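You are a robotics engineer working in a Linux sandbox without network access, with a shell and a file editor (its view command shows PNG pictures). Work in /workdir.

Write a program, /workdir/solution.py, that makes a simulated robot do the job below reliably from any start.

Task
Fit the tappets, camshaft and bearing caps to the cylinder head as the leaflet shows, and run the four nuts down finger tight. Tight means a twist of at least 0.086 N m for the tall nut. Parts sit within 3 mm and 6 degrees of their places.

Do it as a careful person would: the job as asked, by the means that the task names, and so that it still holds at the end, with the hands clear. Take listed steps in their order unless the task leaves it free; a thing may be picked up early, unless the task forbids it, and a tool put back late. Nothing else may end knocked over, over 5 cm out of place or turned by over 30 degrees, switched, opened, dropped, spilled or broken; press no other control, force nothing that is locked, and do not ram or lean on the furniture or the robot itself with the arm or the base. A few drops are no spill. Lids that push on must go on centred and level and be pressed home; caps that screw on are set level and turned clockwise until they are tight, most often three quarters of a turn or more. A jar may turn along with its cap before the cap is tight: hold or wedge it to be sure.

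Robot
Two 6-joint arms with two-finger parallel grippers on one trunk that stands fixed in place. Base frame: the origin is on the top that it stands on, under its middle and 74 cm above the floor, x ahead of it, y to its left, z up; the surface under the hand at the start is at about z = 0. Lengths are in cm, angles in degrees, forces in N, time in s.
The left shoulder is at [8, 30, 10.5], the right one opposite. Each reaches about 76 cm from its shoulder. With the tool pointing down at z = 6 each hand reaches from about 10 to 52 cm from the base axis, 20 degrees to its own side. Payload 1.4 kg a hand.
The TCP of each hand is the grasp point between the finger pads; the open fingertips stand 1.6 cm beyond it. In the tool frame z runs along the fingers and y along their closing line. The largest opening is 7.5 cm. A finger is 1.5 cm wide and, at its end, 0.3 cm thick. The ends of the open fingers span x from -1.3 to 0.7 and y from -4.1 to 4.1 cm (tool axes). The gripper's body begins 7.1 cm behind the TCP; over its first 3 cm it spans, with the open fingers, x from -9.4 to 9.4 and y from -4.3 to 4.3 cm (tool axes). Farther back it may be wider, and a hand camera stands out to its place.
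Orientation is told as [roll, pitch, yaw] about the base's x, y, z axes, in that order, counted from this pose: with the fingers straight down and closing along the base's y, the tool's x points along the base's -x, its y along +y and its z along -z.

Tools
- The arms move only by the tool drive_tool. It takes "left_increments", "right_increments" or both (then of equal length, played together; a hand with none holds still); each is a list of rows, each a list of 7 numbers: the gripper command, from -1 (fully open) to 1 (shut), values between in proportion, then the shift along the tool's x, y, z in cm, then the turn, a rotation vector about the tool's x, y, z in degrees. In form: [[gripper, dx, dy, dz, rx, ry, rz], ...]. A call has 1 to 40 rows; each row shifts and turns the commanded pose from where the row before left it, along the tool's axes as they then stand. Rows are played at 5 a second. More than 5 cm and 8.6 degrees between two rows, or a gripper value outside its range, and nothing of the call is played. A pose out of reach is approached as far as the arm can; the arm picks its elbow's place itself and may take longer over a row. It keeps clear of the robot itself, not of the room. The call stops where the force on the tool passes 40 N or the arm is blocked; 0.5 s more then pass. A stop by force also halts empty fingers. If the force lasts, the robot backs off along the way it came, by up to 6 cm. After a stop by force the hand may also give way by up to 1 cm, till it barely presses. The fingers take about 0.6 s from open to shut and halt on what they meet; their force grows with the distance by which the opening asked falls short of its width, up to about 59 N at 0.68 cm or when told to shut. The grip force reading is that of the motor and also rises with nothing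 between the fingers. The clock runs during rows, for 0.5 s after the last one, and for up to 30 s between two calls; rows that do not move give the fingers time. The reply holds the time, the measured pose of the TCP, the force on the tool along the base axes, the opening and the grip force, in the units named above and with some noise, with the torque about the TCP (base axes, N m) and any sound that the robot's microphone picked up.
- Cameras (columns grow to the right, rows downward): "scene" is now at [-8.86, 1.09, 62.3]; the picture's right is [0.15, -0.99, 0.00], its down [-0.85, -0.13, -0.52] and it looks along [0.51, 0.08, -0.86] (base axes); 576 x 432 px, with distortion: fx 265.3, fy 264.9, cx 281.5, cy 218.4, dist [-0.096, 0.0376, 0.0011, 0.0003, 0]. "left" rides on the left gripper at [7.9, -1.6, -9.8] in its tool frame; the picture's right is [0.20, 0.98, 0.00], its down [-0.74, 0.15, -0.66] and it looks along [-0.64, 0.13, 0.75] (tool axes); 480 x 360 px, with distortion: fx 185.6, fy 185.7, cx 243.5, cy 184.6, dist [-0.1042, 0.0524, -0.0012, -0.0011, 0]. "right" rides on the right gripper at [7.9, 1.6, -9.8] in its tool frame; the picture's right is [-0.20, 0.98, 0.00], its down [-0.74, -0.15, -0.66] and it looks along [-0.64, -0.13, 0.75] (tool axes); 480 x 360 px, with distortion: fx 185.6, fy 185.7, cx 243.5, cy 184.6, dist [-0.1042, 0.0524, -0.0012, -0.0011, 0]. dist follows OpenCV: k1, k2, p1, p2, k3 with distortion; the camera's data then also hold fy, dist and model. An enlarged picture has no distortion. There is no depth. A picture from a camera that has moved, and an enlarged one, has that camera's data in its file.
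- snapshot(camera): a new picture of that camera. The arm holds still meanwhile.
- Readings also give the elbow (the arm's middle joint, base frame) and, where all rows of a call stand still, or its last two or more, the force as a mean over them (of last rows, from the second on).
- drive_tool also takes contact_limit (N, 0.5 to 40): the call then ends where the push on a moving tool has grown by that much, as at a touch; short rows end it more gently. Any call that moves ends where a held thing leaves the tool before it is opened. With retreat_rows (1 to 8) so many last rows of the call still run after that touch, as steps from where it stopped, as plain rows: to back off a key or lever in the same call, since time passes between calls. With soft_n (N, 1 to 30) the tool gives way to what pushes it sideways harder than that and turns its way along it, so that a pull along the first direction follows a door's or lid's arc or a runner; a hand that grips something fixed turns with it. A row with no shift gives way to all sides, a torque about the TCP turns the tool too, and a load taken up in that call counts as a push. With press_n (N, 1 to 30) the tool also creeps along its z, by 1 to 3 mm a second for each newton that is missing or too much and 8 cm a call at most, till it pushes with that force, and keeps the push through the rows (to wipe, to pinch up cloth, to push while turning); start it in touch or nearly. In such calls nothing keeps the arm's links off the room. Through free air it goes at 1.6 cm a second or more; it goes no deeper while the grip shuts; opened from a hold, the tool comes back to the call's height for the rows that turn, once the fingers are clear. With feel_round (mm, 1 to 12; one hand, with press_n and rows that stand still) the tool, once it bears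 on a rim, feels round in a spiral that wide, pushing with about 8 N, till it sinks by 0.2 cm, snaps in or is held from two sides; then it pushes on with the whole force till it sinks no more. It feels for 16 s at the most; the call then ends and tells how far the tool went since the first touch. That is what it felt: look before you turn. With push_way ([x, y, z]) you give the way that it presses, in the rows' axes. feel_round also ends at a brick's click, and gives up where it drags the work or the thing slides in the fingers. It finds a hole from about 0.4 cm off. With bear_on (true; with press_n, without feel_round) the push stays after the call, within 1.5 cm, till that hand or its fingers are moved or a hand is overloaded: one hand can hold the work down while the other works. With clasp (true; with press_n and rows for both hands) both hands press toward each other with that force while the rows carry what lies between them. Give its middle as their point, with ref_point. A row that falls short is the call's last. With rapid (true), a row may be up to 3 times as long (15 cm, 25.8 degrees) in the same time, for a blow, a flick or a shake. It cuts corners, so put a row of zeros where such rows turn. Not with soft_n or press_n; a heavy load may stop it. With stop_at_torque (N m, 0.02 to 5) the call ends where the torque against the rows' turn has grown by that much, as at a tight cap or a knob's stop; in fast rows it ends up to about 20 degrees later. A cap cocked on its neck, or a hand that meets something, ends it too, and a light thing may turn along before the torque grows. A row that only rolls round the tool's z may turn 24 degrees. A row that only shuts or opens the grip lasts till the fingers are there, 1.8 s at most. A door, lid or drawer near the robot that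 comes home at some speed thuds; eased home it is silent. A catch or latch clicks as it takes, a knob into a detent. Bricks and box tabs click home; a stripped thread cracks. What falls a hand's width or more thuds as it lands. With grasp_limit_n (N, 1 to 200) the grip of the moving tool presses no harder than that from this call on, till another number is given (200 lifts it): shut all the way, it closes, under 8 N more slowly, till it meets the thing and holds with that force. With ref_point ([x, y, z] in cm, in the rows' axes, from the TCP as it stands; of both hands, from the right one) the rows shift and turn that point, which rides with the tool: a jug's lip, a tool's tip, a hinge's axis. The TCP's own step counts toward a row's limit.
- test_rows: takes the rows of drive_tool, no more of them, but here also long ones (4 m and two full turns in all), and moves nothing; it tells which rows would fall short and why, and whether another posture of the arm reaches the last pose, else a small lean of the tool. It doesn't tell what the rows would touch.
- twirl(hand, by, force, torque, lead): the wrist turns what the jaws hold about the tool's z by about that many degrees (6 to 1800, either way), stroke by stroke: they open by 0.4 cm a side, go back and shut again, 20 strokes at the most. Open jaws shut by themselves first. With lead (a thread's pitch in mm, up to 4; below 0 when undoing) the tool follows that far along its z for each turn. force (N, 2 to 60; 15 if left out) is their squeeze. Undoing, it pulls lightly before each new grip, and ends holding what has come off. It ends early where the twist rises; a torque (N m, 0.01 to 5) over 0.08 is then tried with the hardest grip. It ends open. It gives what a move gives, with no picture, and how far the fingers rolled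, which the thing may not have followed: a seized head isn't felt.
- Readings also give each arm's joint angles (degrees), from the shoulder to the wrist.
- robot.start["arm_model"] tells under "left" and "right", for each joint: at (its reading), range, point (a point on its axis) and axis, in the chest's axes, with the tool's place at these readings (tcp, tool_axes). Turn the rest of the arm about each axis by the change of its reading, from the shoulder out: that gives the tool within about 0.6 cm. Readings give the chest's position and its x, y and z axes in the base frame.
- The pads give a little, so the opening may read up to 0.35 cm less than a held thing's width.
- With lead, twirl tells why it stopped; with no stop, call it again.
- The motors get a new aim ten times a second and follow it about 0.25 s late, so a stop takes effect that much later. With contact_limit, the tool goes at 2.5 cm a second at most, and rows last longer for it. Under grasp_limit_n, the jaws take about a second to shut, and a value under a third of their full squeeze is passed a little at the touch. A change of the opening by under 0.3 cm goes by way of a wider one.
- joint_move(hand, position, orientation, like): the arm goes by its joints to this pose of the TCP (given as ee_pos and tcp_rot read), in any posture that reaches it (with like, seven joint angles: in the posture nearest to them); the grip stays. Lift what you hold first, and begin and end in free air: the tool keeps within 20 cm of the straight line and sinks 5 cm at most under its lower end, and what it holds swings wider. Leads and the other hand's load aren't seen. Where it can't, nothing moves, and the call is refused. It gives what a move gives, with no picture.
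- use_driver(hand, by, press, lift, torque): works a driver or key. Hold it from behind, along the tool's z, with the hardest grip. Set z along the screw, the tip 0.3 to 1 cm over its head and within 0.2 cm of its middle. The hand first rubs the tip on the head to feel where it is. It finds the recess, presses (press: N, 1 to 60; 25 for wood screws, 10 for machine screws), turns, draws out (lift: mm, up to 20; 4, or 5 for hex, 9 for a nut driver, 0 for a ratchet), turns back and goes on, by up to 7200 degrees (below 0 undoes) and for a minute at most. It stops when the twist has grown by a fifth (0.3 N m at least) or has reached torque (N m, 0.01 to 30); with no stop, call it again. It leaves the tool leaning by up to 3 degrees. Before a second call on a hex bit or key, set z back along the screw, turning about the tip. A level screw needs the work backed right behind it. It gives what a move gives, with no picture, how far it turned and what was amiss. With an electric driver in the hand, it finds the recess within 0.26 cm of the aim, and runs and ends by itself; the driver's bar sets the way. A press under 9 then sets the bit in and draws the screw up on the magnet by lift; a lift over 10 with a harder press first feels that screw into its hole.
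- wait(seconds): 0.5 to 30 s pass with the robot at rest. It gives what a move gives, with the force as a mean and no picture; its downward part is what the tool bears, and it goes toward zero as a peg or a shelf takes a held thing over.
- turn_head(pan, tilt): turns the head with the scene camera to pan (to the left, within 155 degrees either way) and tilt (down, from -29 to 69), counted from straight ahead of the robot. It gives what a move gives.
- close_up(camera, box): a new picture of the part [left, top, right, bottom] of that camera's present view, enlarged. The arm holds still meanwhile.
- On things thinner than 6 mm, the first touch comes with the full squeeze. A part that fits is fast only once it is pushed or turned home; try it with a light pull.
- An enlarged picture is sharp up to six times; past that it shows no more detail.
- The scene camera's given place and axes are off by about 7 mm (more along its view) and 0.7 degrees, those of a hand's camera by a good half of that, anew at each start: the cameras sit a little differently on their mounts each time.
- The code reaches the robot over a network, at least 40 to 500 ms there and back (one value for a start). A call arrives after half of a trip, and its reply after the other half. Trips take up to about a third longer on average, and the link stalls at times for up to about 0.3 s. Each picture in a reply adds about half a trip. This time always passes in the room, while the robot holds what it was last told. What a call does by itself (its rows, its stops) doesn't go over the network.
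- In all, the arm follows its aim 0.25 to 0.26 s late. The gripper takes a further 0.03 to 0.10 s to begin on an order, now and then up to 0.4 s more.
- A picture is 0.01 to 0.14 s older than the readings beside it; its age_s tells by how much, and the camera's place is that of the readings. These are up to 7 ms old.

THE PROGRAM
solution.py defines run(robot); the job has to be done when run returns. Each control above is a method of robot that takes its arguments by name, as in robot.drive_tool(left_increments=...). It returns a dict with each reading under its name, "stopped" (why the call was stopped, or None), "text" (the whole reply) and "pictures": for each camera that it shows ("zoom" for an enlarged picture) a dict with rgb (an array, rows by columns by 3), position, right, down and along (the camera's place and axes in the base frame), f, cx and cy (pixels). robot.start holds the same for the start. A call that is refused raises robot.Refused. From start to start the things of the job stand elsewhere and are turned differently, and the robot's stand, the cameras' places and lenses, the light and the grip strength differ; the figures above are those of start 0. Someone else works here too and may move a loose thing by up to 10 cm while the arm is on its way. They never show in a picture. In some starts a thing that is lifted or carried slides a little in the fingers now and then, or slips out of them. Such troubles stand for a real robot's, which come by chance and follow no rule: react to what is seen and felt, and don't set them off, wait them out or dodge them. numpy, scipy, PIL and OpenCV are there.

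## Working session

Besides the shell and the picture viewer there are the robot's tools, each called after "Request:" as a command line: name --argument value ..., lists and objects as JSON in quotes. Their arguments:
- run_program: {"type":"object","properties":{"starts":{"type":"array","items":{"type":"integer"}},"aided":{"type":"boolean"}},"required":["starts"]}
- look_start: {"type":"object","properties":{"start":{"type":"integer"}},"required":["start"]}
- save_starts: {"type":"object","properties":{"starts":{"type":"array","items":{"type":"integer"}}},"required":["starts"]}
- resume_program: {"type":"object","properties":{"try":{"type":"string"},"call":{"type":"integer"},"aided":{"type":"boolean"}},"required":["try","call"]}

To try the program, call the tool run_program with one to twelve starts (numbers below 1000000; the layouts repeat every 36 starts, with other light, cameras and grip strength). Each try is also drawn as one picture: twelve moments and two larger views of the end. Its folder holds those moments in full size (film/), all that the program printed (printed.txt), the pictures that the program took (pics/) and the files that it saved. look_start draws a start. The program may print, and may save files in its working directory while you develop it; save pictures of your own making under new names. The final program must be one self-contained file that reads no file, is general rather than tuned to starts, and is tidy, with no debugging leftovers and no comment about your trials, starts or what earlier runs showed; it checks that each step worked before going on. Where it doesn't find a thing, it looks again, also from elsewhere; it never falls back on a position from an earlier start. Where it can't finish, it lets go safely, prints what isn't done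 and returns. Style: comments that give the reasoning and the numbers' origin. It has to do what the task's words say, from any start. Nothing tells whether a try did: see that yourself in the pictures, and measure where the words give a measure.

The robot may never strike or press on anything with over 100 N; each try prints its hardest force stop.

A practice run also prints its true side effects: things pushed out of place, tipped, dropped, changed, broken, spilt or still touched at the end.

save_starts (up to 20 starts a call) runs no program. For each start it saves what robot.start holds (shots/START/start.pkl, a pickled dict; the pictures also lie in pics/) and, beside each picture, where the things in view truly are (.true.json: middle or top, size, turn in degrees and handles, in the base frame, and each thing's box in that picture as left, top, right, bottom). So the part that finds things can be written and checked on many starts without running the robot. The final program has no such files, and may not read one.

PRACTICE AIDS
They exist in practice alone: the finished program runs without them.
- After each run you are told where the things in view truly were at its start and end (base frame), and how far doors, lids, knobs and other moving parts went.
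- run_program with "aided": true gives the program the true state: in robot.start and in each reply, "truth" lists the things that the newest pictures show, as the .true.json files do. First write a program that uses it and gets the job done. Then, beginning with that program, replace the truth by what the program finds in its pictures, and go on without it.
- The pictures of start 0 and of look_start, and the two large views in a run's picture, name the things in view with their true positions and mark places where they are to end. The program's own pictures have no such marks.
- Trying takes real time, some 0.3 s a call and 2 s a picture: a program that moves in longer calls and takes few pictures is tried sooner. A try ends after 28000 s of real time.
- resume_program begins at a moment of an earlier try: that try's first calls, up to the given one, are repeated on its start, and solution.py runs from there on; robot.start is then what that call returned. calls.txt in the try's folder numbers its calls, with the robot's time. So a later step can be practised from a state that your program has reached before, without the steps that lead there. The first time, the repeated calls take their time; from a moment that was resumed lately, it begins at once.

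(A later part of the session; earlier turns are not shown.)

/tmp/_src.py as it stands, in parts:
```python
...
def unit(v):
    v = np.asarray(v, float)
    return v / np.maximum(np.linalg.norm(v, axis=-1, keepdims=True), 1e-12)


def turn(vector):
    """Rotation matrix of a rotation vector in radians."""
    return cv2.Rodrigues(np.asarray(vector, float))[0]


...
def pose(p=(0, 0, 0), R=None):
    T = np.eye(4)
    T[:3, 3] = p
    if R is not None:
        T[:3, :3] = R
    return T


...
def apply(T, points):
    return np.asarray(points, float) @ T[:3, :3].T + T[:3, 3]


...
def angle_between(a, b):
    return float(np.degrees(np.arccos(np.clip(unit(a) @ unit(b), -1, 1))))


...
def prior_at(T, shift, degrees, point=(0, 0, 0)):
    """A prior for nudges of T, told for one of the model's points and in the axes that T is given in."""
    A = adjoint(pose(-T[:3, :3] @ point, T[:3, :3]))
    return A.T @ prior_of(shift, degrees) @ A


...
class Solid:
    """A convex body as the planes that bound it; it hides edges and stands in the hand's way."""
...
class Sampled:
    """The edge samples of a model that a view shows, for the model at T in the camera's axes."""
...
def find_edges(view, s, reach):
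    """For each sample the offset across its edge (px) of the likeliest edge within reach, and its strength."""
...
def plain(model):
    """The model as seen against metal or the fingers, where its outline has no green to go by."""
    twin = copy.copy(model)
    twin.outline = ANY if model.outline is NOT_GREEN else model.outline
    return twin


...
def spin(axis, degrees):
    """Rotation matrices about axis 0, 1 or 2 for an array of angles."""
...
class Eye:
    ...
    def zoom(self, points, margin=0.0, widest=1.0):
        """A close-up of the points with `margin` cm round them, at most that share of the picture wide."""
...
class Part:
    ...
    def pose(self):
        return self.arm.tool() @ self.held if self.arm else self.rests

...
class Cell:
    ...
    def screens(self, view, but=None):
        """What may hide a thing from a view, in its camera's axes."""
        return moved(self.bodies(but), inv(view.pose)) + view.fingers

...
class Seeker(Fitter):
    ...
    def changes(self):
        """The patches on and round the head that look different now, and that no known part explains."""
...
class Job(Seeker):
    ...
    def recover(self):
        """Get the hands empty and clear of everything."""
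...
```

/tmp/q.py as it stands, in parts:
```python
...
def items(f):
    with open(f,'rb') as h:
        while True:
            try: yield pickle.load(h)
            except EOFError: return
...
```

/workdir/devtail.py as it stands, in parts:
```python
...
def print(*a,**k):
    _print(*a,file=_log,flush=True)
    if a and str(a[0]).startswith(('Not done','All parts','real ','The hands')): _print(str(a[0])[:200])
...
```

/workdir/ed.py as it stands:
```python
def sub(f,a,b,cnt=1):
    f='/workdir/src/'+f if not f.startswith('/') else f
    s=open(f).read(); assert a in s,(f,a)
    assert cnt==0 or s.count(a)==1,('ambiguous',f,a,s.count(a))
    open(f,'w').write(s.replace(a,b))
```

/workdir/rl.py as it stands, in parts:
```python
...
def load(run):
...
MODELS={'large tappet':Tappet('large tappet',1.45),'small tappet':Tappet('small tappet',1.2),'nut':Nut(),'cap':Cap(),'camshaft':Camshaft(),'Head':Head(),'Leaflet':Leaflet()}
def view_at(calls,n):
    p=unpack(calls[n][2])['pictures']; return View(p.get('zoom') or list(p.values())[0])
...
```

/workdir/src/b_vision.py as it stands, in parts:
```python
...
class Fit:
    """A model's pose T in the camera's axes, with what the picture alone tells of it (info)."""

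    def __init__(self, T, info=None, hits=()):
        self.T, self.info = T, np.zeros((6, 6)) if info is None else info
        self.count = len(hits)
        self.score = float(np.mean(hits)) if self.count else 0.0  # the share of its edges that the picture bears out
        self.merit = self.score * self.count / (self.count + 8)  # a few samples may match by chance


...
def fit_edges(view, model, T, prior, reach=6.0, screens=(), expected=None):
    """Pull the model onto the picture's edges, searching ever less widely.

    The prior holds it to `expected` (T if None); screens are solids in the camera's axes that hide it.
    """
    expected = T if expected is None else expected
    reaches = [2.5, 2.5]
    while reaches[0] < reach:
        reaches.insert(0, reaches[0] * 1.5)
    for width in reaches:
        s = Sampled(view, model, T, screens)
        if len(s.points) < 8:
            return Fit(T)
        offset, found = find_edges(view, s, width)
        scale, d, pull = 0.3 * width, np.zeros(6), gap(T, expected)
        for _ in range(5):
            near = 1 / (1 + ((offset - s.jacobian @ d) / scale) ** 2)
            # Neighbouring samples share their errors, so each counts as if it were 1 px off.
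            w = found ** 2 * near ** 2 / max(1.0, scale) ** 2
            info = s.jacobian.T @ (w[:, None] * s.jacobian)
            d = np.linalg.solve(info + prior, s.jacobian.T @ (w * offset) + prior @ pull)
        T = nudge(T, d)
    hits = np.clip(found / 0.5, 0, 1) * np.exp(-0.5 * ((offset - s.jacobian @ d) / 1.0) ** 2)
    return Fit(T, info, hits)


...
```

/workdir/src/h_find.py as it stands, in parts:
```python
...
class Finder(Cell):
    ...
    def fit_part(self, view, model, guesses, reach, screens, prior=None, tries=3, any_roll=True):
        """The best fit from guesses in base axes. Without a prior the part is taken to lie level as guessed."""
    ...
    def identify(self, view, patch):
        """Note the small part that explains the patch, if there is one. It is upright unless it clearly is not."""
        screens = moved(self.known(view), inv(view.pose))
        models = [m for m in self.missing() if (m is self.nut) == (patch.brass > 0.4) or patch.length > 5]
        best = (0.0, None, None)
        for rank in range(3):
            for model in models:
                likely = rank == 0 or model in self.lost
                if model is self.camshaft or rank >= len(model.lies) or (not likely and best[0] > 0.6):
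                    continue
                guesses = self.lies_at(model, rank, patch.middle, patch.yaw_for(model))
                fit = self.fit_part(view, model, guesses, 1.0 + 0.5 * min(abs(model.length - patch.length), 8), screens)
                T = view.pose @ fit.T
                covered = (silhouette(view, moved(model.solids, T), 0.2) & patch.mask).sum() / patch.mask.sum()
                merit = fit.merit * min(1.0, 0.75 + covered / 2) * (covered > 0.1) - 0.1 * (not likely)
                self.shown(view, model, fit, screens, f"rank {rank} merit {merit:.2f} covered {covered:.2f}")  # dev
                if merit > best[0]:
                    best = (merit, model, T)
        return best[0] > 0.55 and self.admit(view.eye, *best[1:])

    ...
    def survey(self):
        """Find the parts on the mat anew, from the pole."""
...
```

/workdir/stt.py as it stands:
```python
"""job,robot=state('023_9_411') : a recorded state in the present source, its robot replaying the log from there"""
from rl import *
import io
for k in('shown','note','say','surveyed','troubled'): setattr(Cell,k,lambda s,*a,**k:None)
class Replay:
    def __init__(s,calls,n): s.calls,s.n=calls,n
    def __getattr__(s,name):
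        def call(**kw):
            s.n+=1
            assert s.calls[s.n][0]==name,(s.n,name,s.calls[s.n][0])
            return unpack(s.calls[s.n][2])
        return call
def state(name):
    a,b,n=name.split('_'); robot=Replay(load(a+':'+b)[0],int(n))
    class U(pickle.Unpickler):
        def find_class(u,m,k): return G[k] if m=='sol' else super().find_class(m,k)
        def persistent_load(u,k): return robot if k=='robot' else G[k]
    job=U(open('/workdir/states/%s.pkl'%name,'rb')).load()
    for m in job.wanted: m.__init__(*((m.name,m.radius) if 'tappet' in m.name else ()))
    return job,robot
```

```bash
cd /workdir && cp -r src src_023 && python3 - <<'EOF'
from ed import sub
sub('b_vision.py','''    def __init__(self, T, info=None, hits=()):
        self.T, self.info = T, np.zeros((6, 6)) if info is None else info
        self.count = len(hits)
        self.score = float(np.mean(hits)) if self.count else 0.0  # the share of its edges that the picture bears out
        self.merit = self.score * self.count / (self.count + 8)  # a few samples may match by chance
''','''    def __init__(self, T, info=np.zeros((6, 6)), hits=np.zeros(0), normals=np.zeros((0, 2))):
        self.T, self.info, self.count = T, info, len(hits)
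        self.score = float(np.mean(hits)) if self.count else 0.0  # the share of its edges that the picture bears out
        self.merit = self.score * self.count / (self.count + 8)  # a few samples may match by chance
        # Any straight edge matches one side of a half hidden part: a new find needs 15 samples that run across that.
        self.proof = self.merit * min(1.0, np.linalg.eigvalsh(normals.T * hits @ normals)[0] / 15)
''')
sub('b_vision.py','return Fit(T, info, hits)','return Fit(T, info, hits, s.normals)')
sub('h_find.py','merit = fit.merit * min(1.0, 0.75','merit = fit.proof * min(1.0, 0.75')
EOF
cat > t51.py <<'EOF'
from stt import *
cv2.setNumThreads(1)
job,robot=state('023_9_411')
job.recover(); job.survey(); robot.n=425
p=job.changes()[0]; robot.n=427; view=job.eyes['scene'].zoom([p.middle],3)
model=job.cap; screens=job.screens(view)
def rated(guesses,reach,tries,scr=screens):
    fit=job.fit_part(view,plain(model),guesses,reach,scr,lambda T: prior_at(T,(1+reach,1+reach,2.5),15,model.middle),tries)
    return fit.proof,view.pose@fit.T
mode=sys.argv[1]
for seed in range(8):
    rng=np.random.default_rng(seed); t=time.time()
    mid=p.middle+rng.normal(0,0.5,3); yaw=p.yaw+rng.normal(0,4)
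    found=[]
    for k in range(4 if mode=='a' else 12):
        n=30
        way=rng.normal(yaw,6,n)+rng.choice([0,180],n); slope,roll=rng.normal(0,18,n),rng.uniform(0,360,n)
        found.append(rated([pose(mid,R)@pose(-model.middle) for R in spin(2,way)@spin(1,slope)@spin(0,roll)],3.0,5))
    found.sort(key=lambda e:-e[0]); first=[round(f[0],2) for f in found[:4]]; t1=time.time()-t
    hist=[]
    for k in range(10):
        i=k%3 if k<6 else 0
        T=found[i][1]@pose(model.middle); ray=unit(T[:3,3]-view.pose[:3,3])
        g=[pose(T[:3,3]+ray*rng.normal(0,1),T[:3,:3]@turn(np.radians(rng.normal(0,1,3)*[20,8,8])))@pose(-model.middle) for _ in range(30)]
        new=rated(g,1.2,4)
        if new[0]>found[i][0]: found[i]=new
        if k>=5: found.sort(key=lambda e:-e[0])
        hist.append(round(max(f[0] for f in found),2))
    print(seed,np.array(first),np.array(hist),'%.1f %.1f'%(t1,time.time()-t),flush=True)
EOF
python3 t51.py a > /tmp/a.txt & python3 t51.py b > /tmp/b.txt; wait; cat /tmp/a.txt; echo; cat /tmp/b.txt
```

```text
0 [0.87 0.43 0.4  0.32] [0.87 0.87 0.87 0.87 0.87 0.87 0.87 0.87 0.87 0.87] 11.2 18.7
1 [0.87 0.52 0.21 0.17] [0.87 0.87 0.87 0.87 0.87 0.87 0.87 0.87 0.87 0.87] 11.1 19.1
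2 [0.4  0.38 0.33 0.31] [0.4  0.87 0.87 0.87 0.87 0.87 0.87 0.87 0.87 0.87] 10.8 18.0
3 [0.38 0.36 0.34 0.34] [0.38 0.38 0.51 0.51 0.51 0.52 0.87 0.87 0.87 0.87] 11.2 17.2
4 [0.52 0.44 0.38 0.34] [0.56 0.56 0.56 0.57 0.57 0.57 0.57 0.57 0.57 0.57] 10.0 15.7
5 [0.87 0.87 0.74 0.17] [0.87 0.87 0.87 0.87 0.87 0.87 0.87 0.87 0.87 0.87] 9.6 16.0
6 [0.58 0.53 0.52 0.18] [0.73 0.73 0.73 0.87 0.87 0.87 0.87 0.87 0.87 0.87] 7.4 14.4
7 [0.56 0.46 0.43 0.33] [0.56 0.56 0.56 0.56 0.56 0.56 0.56 0.56 0.56 0.56] 9.6 15.3

0 [0.87 0.87 0.65 0.6 ] [0.87 0.87 0.87 0.87 0.87 0.87 0.87 0.87 0.87 0.87] 33.5 41.3
1 [0.87 0.87 0.59 0.52] [0.87 0.87 0.87 0.87 0.87 0.87 0.87 0.87 0.87 0.87] 31.1 37.7
2 [0.87 0.87 0.87 0.56] [0.87 0.87 0.87 0.87 0.87 0.87 0.87 0.87 0.87 0.87] 27.5 34.3
3 [0.54 0.54 0.42 0.41] [0.54 0.87 0.87 0.87 0.87 0.87 0.87 0.87 0.87 0.87] 31.0 37.6
4 [0.87 0.52 0.52 0.51] [0.87 0.87 0.87 0.87 0.87 0.87 0.87 0.87 0.87 0.87] 28.4 34.5
5 [0.87 0.87 0.87 0.87] [0.87 0.87 0.87 0.87 0.87 0.87 0.87 0.87 0.87 0.87] 30.4 37.8
6 [0.87 0.58 0.53 0.52] [0.87 0.87 0.87 0.87 0.87 0.87 0.87 0.87 0.87 0.87] 22.4 29.0
7 [0.87 0.59 0.56 0.48] [0.87 0.87 0.87 0.87 0.87 0.87 0.87 0.87 0.87 0.87] 30.3 37.3
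```

```bash
cd /workdir && cat > t52.py <<'EOF'
from rl import *
cv2.setNumThreads(1)
out=[]
def samples(v,f):
    m=MODELS[f['name']]; m=plain(m) if f['plain'] else m
    s=Sampled(v,m,f['T'],[Solid(c,p) for c,p in f['screens']])
    if len(s.points)<8: return None
    off,found=find_edges(v,s,2.5); return s.pixels,s.normals,np.clip(found/0.5,0,1)*np.exp(-0.5*off**2),s.points
for d in sys.argv[2:]:
    if not os.path.exists(d+'/log.pkl'): continue
    calls,fits=load(d)
    for a,b in zip(fits,fits[1:]):
        if 'flipped' not in b['note'] or a['n']!=b['n'] or max(a['score'],b['score'])<0.6: continue
        n=a['n']; v=view_at(calls,n); m=MODELS[a['name']]; T=a['pose']@a['T']; mid=apply(T,m.middle)
        key=a['name'].split()[0]
        t=[t for t in calls[n][2].get('truth',[]) if key in t['name'] and np.linalg.norm(mid-t['centre'])<2]
        if not t or abs(t[0]['tilt']-90)<20: continue
        tilt=angle_between(T[:3,2],Z); right=abs(tilt-t[0]['tilt'])<abs(180-tilt-t[0]['tilt'])
        A,B=samples(v,a),samples(v,b)
        if A is None or B is None: continue
        if not right: A,B,a,b=B,A,b,a
        out.append(dict(run=d,n=n,name=a['name'],up=t[0]['tilt']<90,held=a['note']=='held' or b['note']=='held',A=A,B=B,sa=a['score'],sb=b['score']))
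pickle.dump(out,open(sys.argv[1],'wb'))
EOF
python3 t52.py /tmp/f1.pkl runs/019_* runs/020_* & python3 t52.py /tmp/f2.pkl runs/022_* runs/023_*; wait
cat > t53.py <<'EOF'
import pickle,numpy as np,collections
np.set_printoptions(precision=2,suppress=True,linewidth=200)
o=pickle.load(open('/tmp/f1.pkl','rb'))+pickle.load(open('/tmp/f2.pkl','rb'))
def merit(h): return h.sum()/(len(h)+8)
def own(A,B,r):
    d=B[0][None]-A[0][:,None]; acr=np.abs((d*A[1][:,None]).sum(-1)); dist=np.linalg.norm(d,axis=-1)
    par=np.abs(A[1]@B[1].T)>0.9
    return ~((acr<r)&(dist<12)&par).any(1)
rules={'merit':lambda A,B:merit(A[2])-merit(B[2])}
for c in (0.3,0.45,0.6): rules['sum%.2f'%c]=lambda A,B,c=c:((A[2]-c).sum()-(B[2]-c).sum())/max(len(A[2]),len(B[2]))
for c in (0.35,0.5):
  for r in (2,3): rules['own%.2f %d'%(c,r)]=lambda A,B,c=c,r=r:((A[2][own(A,B,r)]-c).sum()-(B[2][own(B,A,r)]-c).sum())/max(len(A[2]),len(B[2]))
g=collections.defaultdict(list)
for e in o: g[e['name'],e['up']].append(e)
for k in sorted(g):
    print(k,len(g[k]))
    for name,f in rules.items():
        v=np.array([f(e['A'],e['B']) for e in g[k]]); print('   %-10s mean %.3f sd %.3f min %.3f wrong %d'%(name,v.mean(),v.std(),v.min(),(v<0).sum()))
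EOF
python3 t53.py
```

```text
('cap', False) 54
   merit      mean 0.017 sd 0.030 min -0.058 wrong 14
   sum0.30    mean 0.061 sd 0.037 min -0.011 wrong 3
   sum0.45    mean 0.046 sd 0.033 min -0.017 wrong 5
   sum0.60    mean 0.032 sd 0.030 min -0.037 wrong 9
   own0.35 2  mean 0.055 sd 0.026 min -0.013 wrong 2
   own0.35 3  mean 0.054 sd 0.025 min -0.013 wrong 2
   own0.50 2  mean 0.039 sd 0.024 min -0.026 wrong 5
   own0.50 3  mean 0.039 sd 0.024 min -0.026 wrong 4
('cap', True) 12
   merit      mean 0.094 sd 0.023 min 0.046 wrong 0
   sum0.30    mean 0.042 sd 0.025 min -0.010 wrong 1
   sum0.45    mean 0.058 sd 0.023 min 0.017 wrong 0
   sum0.60    mean 0.074 sd 0.023 min 0.034 wrong 0
   own0.35 2  mean 0.036 sd 0.015 min -0.010 wrong 1
   own0.35 3  mean 0.035 sd 0.015 min -0.010 wrong 1
   own0.50 2  mean 0.055 sd 0.013 min 0.019 wrong 0
   own0.50 3  mean 0.054 sd 0.013 min 0.019 wrong 0
('large tappet', False) 2
   merit      mean 0.233 sd 0.013 min 0.220 wrong 0
   sum0.30    mean 0.212 sd 0.001 min 0.211 wrong 0
   sum0.45    mean 0.223 sd 0.004 min 0.219 wrong 0
   sum0.60    mean 0.234 sd 0.007 min 0.227 wrong 0
   own0.35 2  mean 0.168 sd 0.074 min 0.093 wrong 0
   own0.35 3  mean 0.104 sd 0.080 min 0.023 wrong 0
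   own0.50 2  mean 0.179 sd 0.060 min 0.120 wrong 0
   own0.50 3  mean 0.110 sd 0.073 min 0.037 wrong 0
('large tappet', True) 18
   merit      mean 0.106 sd 0.059 min -0.048 wrong 2
   sum0.30    mean 0.161 sd 0.067 min -0.051 wrong 1
   sum0.45    mean 0.141 sd 0.063 min -0.051 wrong 1
   sum0.60    mean 0.121 sd 0.060 min -0.051 wrong 2
   own0.35 2  mean 0.147 sd 0.049 min 0.000 wrong 0
   own0.35 3  mean 0.119 sd 0.061 min 0.000 wrong 0
   own0.50 2  mean 0.121 sd 0.045 min 0.000 wrong 0
   own0.50 3  mean 0.092 sd 0.058 min 0.000 wrong 0
('small tappet', False) 2
   merit      mean 0.374 sd 0.014 min 0.360 wrong 0
   sum0.30    mean 0.245 sd 0.007 min 0.237 wrong 0
   sum0.45    mean 0.287 sd 0.007 min 0.279 wrong 0
   sum0.60    mean 0.328 sd 0.007 min 0.322 wrong 0
   own0.35 2  mean 0.198 sd 0.008 min 0.191 wrong 0
   own0.35 3  mean 0.158 sd 0.010 min 0.148 wrong 0
   own0.50 2  mean 0.229 sd 0.005 min 0.224 wrong 0
   own0.50 3  mean 0.187 sd 0.005 min 0.182 wrong 0
('small tappet', True) 10
   merit      mean 0.159 sd 0.016 min 0.131 wrong 0
   sum0.30    mean 0.266 sd 0.014 min 0.234 wrong 0
   sum0.45    mean 0.227 sd 0.014 min 0.196 wrong 0
   sum0.60    mean 0.189 sd 0.014 min 0.158 wrong 0
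   own0.35 2  mean 0.228 sd 0.023 min 0.195 wrong 0
   own0.35 3  mean 0.207 sd 0.027 min 0.160 wrong 0
   own0.50 2  mean 0.186 sd 0.021 min 0.154 wrong 0
   own0.50 3  mean 0.164 sd 0.027 min 0.118 wrong 0
```

```bash
cd /workdir && ls && wc -l src/* && cat build.sh && cat src/l_seek.py
```

```text
__pycache__
ba0.py
build.sh
cal0.py
conv.py
cs0.py
dev.py
devrec.py
devtail.py
e1.py
e10.py
e11.py
e12.py
e2.py
e3.py
e4.py
e5.py
e6.py
e7.py
e8.py
e9.py
ed.py
ev.py
explib.py
fing0.py
fing1.py
fing2.py
fric0.py
headfit.py
hf2.py
inj.py
inj2.py
kin0.py
mont.py
p1.py
parfit.py
pics
refl.py
replay.py
rl.py
runs
shots
showfits.py
solution.py
src
src_019
src_020
src_022
src_023
st.py
start0
states
stt.py
t0.py
t1.py
t10.py
t11.py
t12.py
t13.py
t14.py
t15.py
t16.py
t17.py
t18.py
t19.py
t2.py
t20.py
t21.py
t22.py
t23.py
t24.py
t25.py
t26.py
t27.py
t28.py
t29.py
t3.py
t30.py
t31.py
t32.py
t33.py
t34.py
t35.py
t36.py
t37.py
t38.py
t39.py
t4.py
t40.py
t41.py
t42.py
t43.py
t44.py
t45.py
t46.py
t47.py
t48.py
t49.py
t5.py
t50.py
t51.py
t52.py
t53.py
t6.py
t7.py
t8.py
t9.py
v
   169 src/a_geom.py
   268 src/b_vision.py
   358 src/c_models.py
   103 src/d_chain.py
   350 src/e_arm.py
   121 src/f_eyes.py
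   230 src/g_cell.py
   284 src/h_find.py
   153 src/i_plan.py
   246 src/j_job.py
   114 src/k_nuts.py
   177 src/l_seek.py
   151 src/m_run.py
  2724 total
#!/bin/bash
# build.sh dev [extra files] | final
cd /workdir
if [ "$1" = final ]; then cat src/*.py | grep -v '  # dev$' > solution.py; else shift; cat src/*.py devtail.py "$@" > solution.py; fi
python3 -m py_compile solution.py && wc -l solution.py


# ---------------------------------------------------------------- parts that have fallen onto something

# Along the camshaft, bright steel and black shaft take turns at these places.
STRIPES = np.array([-9.6, -8.1, -6, -3.9, -2.4, 0, 2.4, 3.7, 6, 8.3, 9.6, 11.4])


class Seeker(Fitter):
    """Finds a lost part that does not lie level on the bare mat: by what has changed, and then from two sides."""

    def __init__(self, robot):
        super().__init__(robot)
        self.before = None  # head and rest from the pole, before the present part was taken up

    def head_view(self, margin=1.0):
        return self.eyes["scene"].zoom(corners_of(moved(self.head_model.bulk + rest_solids(), self.head)), margin)

    def supports(self):
        return self.fixtures() + self.part_solids()

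    def changes(self):
        """The patches on and round the head that look different now, and that no known part explains."""
        view, before = self.head_view(), self.before
        pixels = before.pixel(view.ray(grid_of(view)) @ view.read[:3, :3].T @ before.read[:3, :3])
        ratio = np.log((view.soft(1.0) + 20) / (before.colours(pixels, 1.0) + 20))
        changed = (np.abs(ratio - np.median(ratio, (0, 1))).max(-1) > 0.12) & before.inside(pixels)
        green = greenness(view)
        changed &= green < np.percentile(green, 95) - 0.15  # neither the mat that a part has bared, nor shadows on it
        changed &= ~silhouette(view, [s for part in self.parts if not part.place for s in part.solids()], 0.3)
        changed = cv2.morphologyEx(changed.astype(np.uint8), cv2.MORPH_CLOSE, np.ones((9, 9)))
        return patches_of(view, cv2.morphologyEx(changed, cv2.MORPH_OPEN, np.ones((3, 3))), self.supports())

    def candidates(self, model, rounds, reach, patch=None, view=None):
        """The best merit that rounds of guesses reach in a view (else the pole's), that view, and the likely poses."""
        view = view or self.eyes["scene"].zoom(apply(rounds[0][0], corners_of(model.solids)), reach + 1.5)
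        found = []
        for guesses in rounds:
            fit = self.fit_part(view, plain(model), guesses, reach, self.screens(view),
                                lambda T: prior_at(T, (1 + reach, 1 + reach, 2.5), 15, model.middle), 5)
            overlap = 1.0
            if patch:
                shape = silhouette(patch.view, moved(model.solids, view.pose @ fit.T))
                overlap = (shape & patch.mask).sum() / max(min(shape.sum(), patch.mask.sum()), 1)
            found.append((fit.merit * min(1.0, overlap / 0.6), view.pose @ fit.T))
            self.shown(view, plain(model), fit, self.screens(view), f"fallen rank merit {found[-1][0]:.2f} overlap {overlap:.2f}")  # dev
        found.sort(key=lambda entry: -entry[0])
        return found[0][0], view, [T for merit, T in found if merit > max(0.45, 0.8 * found[0][0])]

    def candidates_in(self, patch, model):
        """A small part: first as it would lie on something level, then at random; a long one lies along the patch."""
        yaw = patch.yaw_for(model)
        rounds = [[T[:3, :3] for T in self.lies_at(model, rank, (0, 0, 0), yaw)] for rank in range(len(model.lies))]
        for _ in range(4):
            if yaw is None:
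                rounds.append(Rotation.random(60, self.rng).as_matrix())
            else:
                way = self.rng.normal(yaw, 6, 30) + self.rng.choice([0, 180], 30)
                slope, roll = self.rng.normal(0, 18, 30), self.rng.uniform(0, 360, 30)
                rounds.append(spin(2, way) @ spin(1, slope) @ spin(0, roll))
        rounds = [[pose(patch.middle, R) @ pose(-model.middle) for R in turns] for turns in rounds]
        return self.candidates(model, rounds, 1 + min(abs(model.length - patch.length), 12) / 2, patch)

    def resting_camshafts(self):
        """The camshaft's origins and directions (head's axes) all round the head, each as low as its weight gets."""
        step, model = REST[0, 3] / 20, self.camshaft  # so the grid has a line in the saddles and one in the rest
        grid = np.stack(np.meshgrid(*[np.arange(-70, 71) * step] * 2, indexing="ij"), -1)
        ground = np.zeros(grid.shape[:2])
        for solid in moved(self.supports(), inv(self.head)):
            if solid.corners[:, 2].max() < STUD_TOP + 1:
                under = solid.distance(np.dstack([grid, ground * 0 + solid.middle[2]])) < 0
                ground[under] = np.maximum(ground[under], solid.corners[:, 2].max())
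        ball = model.journal ** 2 - (grid[69:72, 69:72] ** 2).sum(-1)
        ground = grey_dilation(ground, structure=np.sqrt(ball)).astype(np.float32)
        spots = grid[45:108, 36:105].reshape(-1, 2)  # from 16 cm before the head to 24 behind, and 22 to either side
        along, slopes, found = np.linspace(model.tail, 13, 25), np.arange(-10, 11) / 20, []
        for way in yaws(3)[:, :2, 1]:
            i, j = np.rint((spots[:, None] + np.outer(along, way)) / step + 70).astype(int).transpose(2, 0, 1)
            least = ground[i, j] + (model.sprocket - model.journal) * (along == 13)
            heights = np.array([(least - slope * (along - model.weight_at[1])).max(1) for slope in slopes])
            slope = slopes[heights.argmin(0)]
            found.append(np.c_[spots, heights.min(0) - slope * model.weight_at[1], unit(np.c_[spots * 0 + way, slope])])
        return np.hsplit(np.concatenate(found), 2)

    def striped_candidates(self, view):
        """The camshaft: from the resting poses in which its black and bright stretches show best."""
        origins, ways = self.resting_camshafts()
        T = inv(view.pose) @ self.head
        pixels = view.pixel(apply(T, origins + Z / 2)[:, None] + (ways @ T[:3, :3].T)[:, None] * STRIPES[:, None])
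        u, v = np.clip(np.rint(pixels).astype(int), 0, view.size - 1).transpose(2, 0, 1)
        green, light = greenness(view), np.log(view.soft(0.8).mean(-1) + 12)
        bare = green > np.percentile(green, 90) - 0.15
        contrast = np.diff(light[v, u]) * (-1) ** np.arange(1, len(STRIPES))
        merit = np.clip(contrast, -0.3, 0.7).sum(1) - 0.7 * bare[v, u].sum(1)
        guesses = []
        for _ in range(36):
            best = merit.argmax()
            across = unit(np.cross(ways[best], Z))
            guesses.append(self.head @ pose(origins[best], np.c_[across, ways[best], np.cross(across, ways[best])]))
            merit[(np.linalg.norm(origins - origins[best], axis=1) < 1.2) & (ways @ ways[best] > 0.99)] = -np.inf
        return self.candidates(self.camshaft, np.split(np.array(guesses), 12), 0.7, view=view)

    def view_from_above(self):
        """A list with a hand's view of head and rest, if a hand can get over whatever may stick up from them."""
        points = apply(self.head, [(x, y, 8) for x in (-5, 1, 7, 13) for y in (-11, -4, 4, 11)])
        self.unknown = ANY_PART + moved([box((-12, 20), (-18, 18), (0, 16))], self.head)
        arm = self.go_and_see(points, [], lambda rays: -unit(rays)[:, 2], (11, 22))
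        views = [self.eyes[arm.side].zoom(points, 4.0)] if arm else []
        if arm:
            self.park(arm)
        return views

    def confirm(self, model, far, candidates):
        """The pole's view tells distance poorly. A hand looks across its line of sight, wherever on that the part
        would be borne by something, and what it finds has to hold in both views. Gives that arm and the part."""
        ray = unit(apply(candidates[0], model.middle) - far.pose[:3, 3])
        shifts = np.outer(np.linspace(-1, 1, 13), np.clip(25 / model.length, 1.5, 6) * ray)
        balls, rounds = balls_of(model, 0.8)[:, :3], []
        for T in candidates:
            gaps = clearance(apply(T, balls) + shifts[:, None], 0.0, self.supports())
            borne = shifts[(gaps > -1.5) & (gaps < 0.7)]  # a bore is 1.3 cm deep
            rounds += [[pose(shift) @ T for shift in borne]] if len(borne) else []
        guesses = sum(rounds, [])
        along = np.linspace(-6, 6, 5)[:, None] * Y * (model is self.camshaft)

        def crosswise(rays):
            return np.linalg.norm(np.cross(rays, ray), axis=1) / (rays ** 2).sum(1)

        def prior(T):
            return prior_at(inv(far.pose) @ view.pose @ T, (0.3, 0.3, 1.5), 8, model.middle)

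        for _ in range(2 if guesses else 0):
            points = np.concatenate([apply(T, model.middle + along) for T in guesses])
            self.unknown = ANY_PART + [s for T in guesses for s in moved(model.solids, T)]
            arm = self.go_and_see(points, self.bodies(), crosswise, (4, 16))
            if arm is None:
                break
            head = self.head_near(arm, inv(self.head) @ guesses[0])
            view = self.eyes[arm.side].zoom(points, min(model.length / 2, 4) + 1, 0.6)
            view.pose = self.head @ inv(head) @ view.pose
            found = []
            for some in rounds:
                fit = self.fit_part(view, plain(model), some, 0.8, self.screens(view), prior, 6)
                again = self.fit_part(far, plain(model), [view.pose @ fit.T], 0.4, self.screens(far), prior_of(0.3, 2))
                found.append((min(fit.merit, again.merit + 0.1), view.pose @ fit.T))
                self.shown(view, plain(model), fit, self.screens(view), "confirm %.2f" % again.merit, candidates[0])  # dev
            merit, T = max(found, key=lambda entry: entry[0])
            if merit > (0.7 if model is self.camshaft else 0.58):  # its many edges find more matches by chance
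                if model is self.nut and T[2, 2] < 0:  # a nut is the same either way up
                    T = T @ pose(model.height * Z, about(Y, 180))
                self.parts.append(Part(model, T, askew=True))
                self.note("confirmed", self.parts[-1].middle, angle_between(T[:3, 2], Z), truth=self.parts[-1])  # dev
                return arm, self.parts[-1]
            self.park(arm)
        return None, None

    def search_fallen(self, model, places):
        """A part may also have fallen into one of the open places, and is then left there if it sits right."""
        if model is self.camshaft:
            found = [self.striped_candidates(self.head_view(9.0))]
            if found[0][0] < 0.65:  # end on, it shows the pole no stripes
                found += [self.striped_candidates(view) for view in self.view_from_above()]
        else:
            patches = self.changes()[:3] + self.patches(self.eyes["scene"].snapshot())[:3]
            self.note("patches", *[(patch.middle, round(patch.area, 1), round(patch.length, 1)) for patch in patches])  # dev
            found = [self.candidates_in(patch, model) for patch in patches]
        found += [self.candidates(model, [[part.pose]], 0.5) for part in self.doubted if part.model is model]
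        for _, view, candidates in sorted(found, key=lambda entry: -entry[0])[:3]:
            arm, part = self.confirm(model, view, candidates) if candidates else (None, None)
            self.unknown = ANY_PART
            if part:
                for place in places:
                    off = np.linalg.norm(apply(self.head @ place.seat, model.middle) - part.middle)
                    if place.model is model and off < 0.5:
                        self.check_seat(arm, part, place)
                self.park(arm)
                return
```

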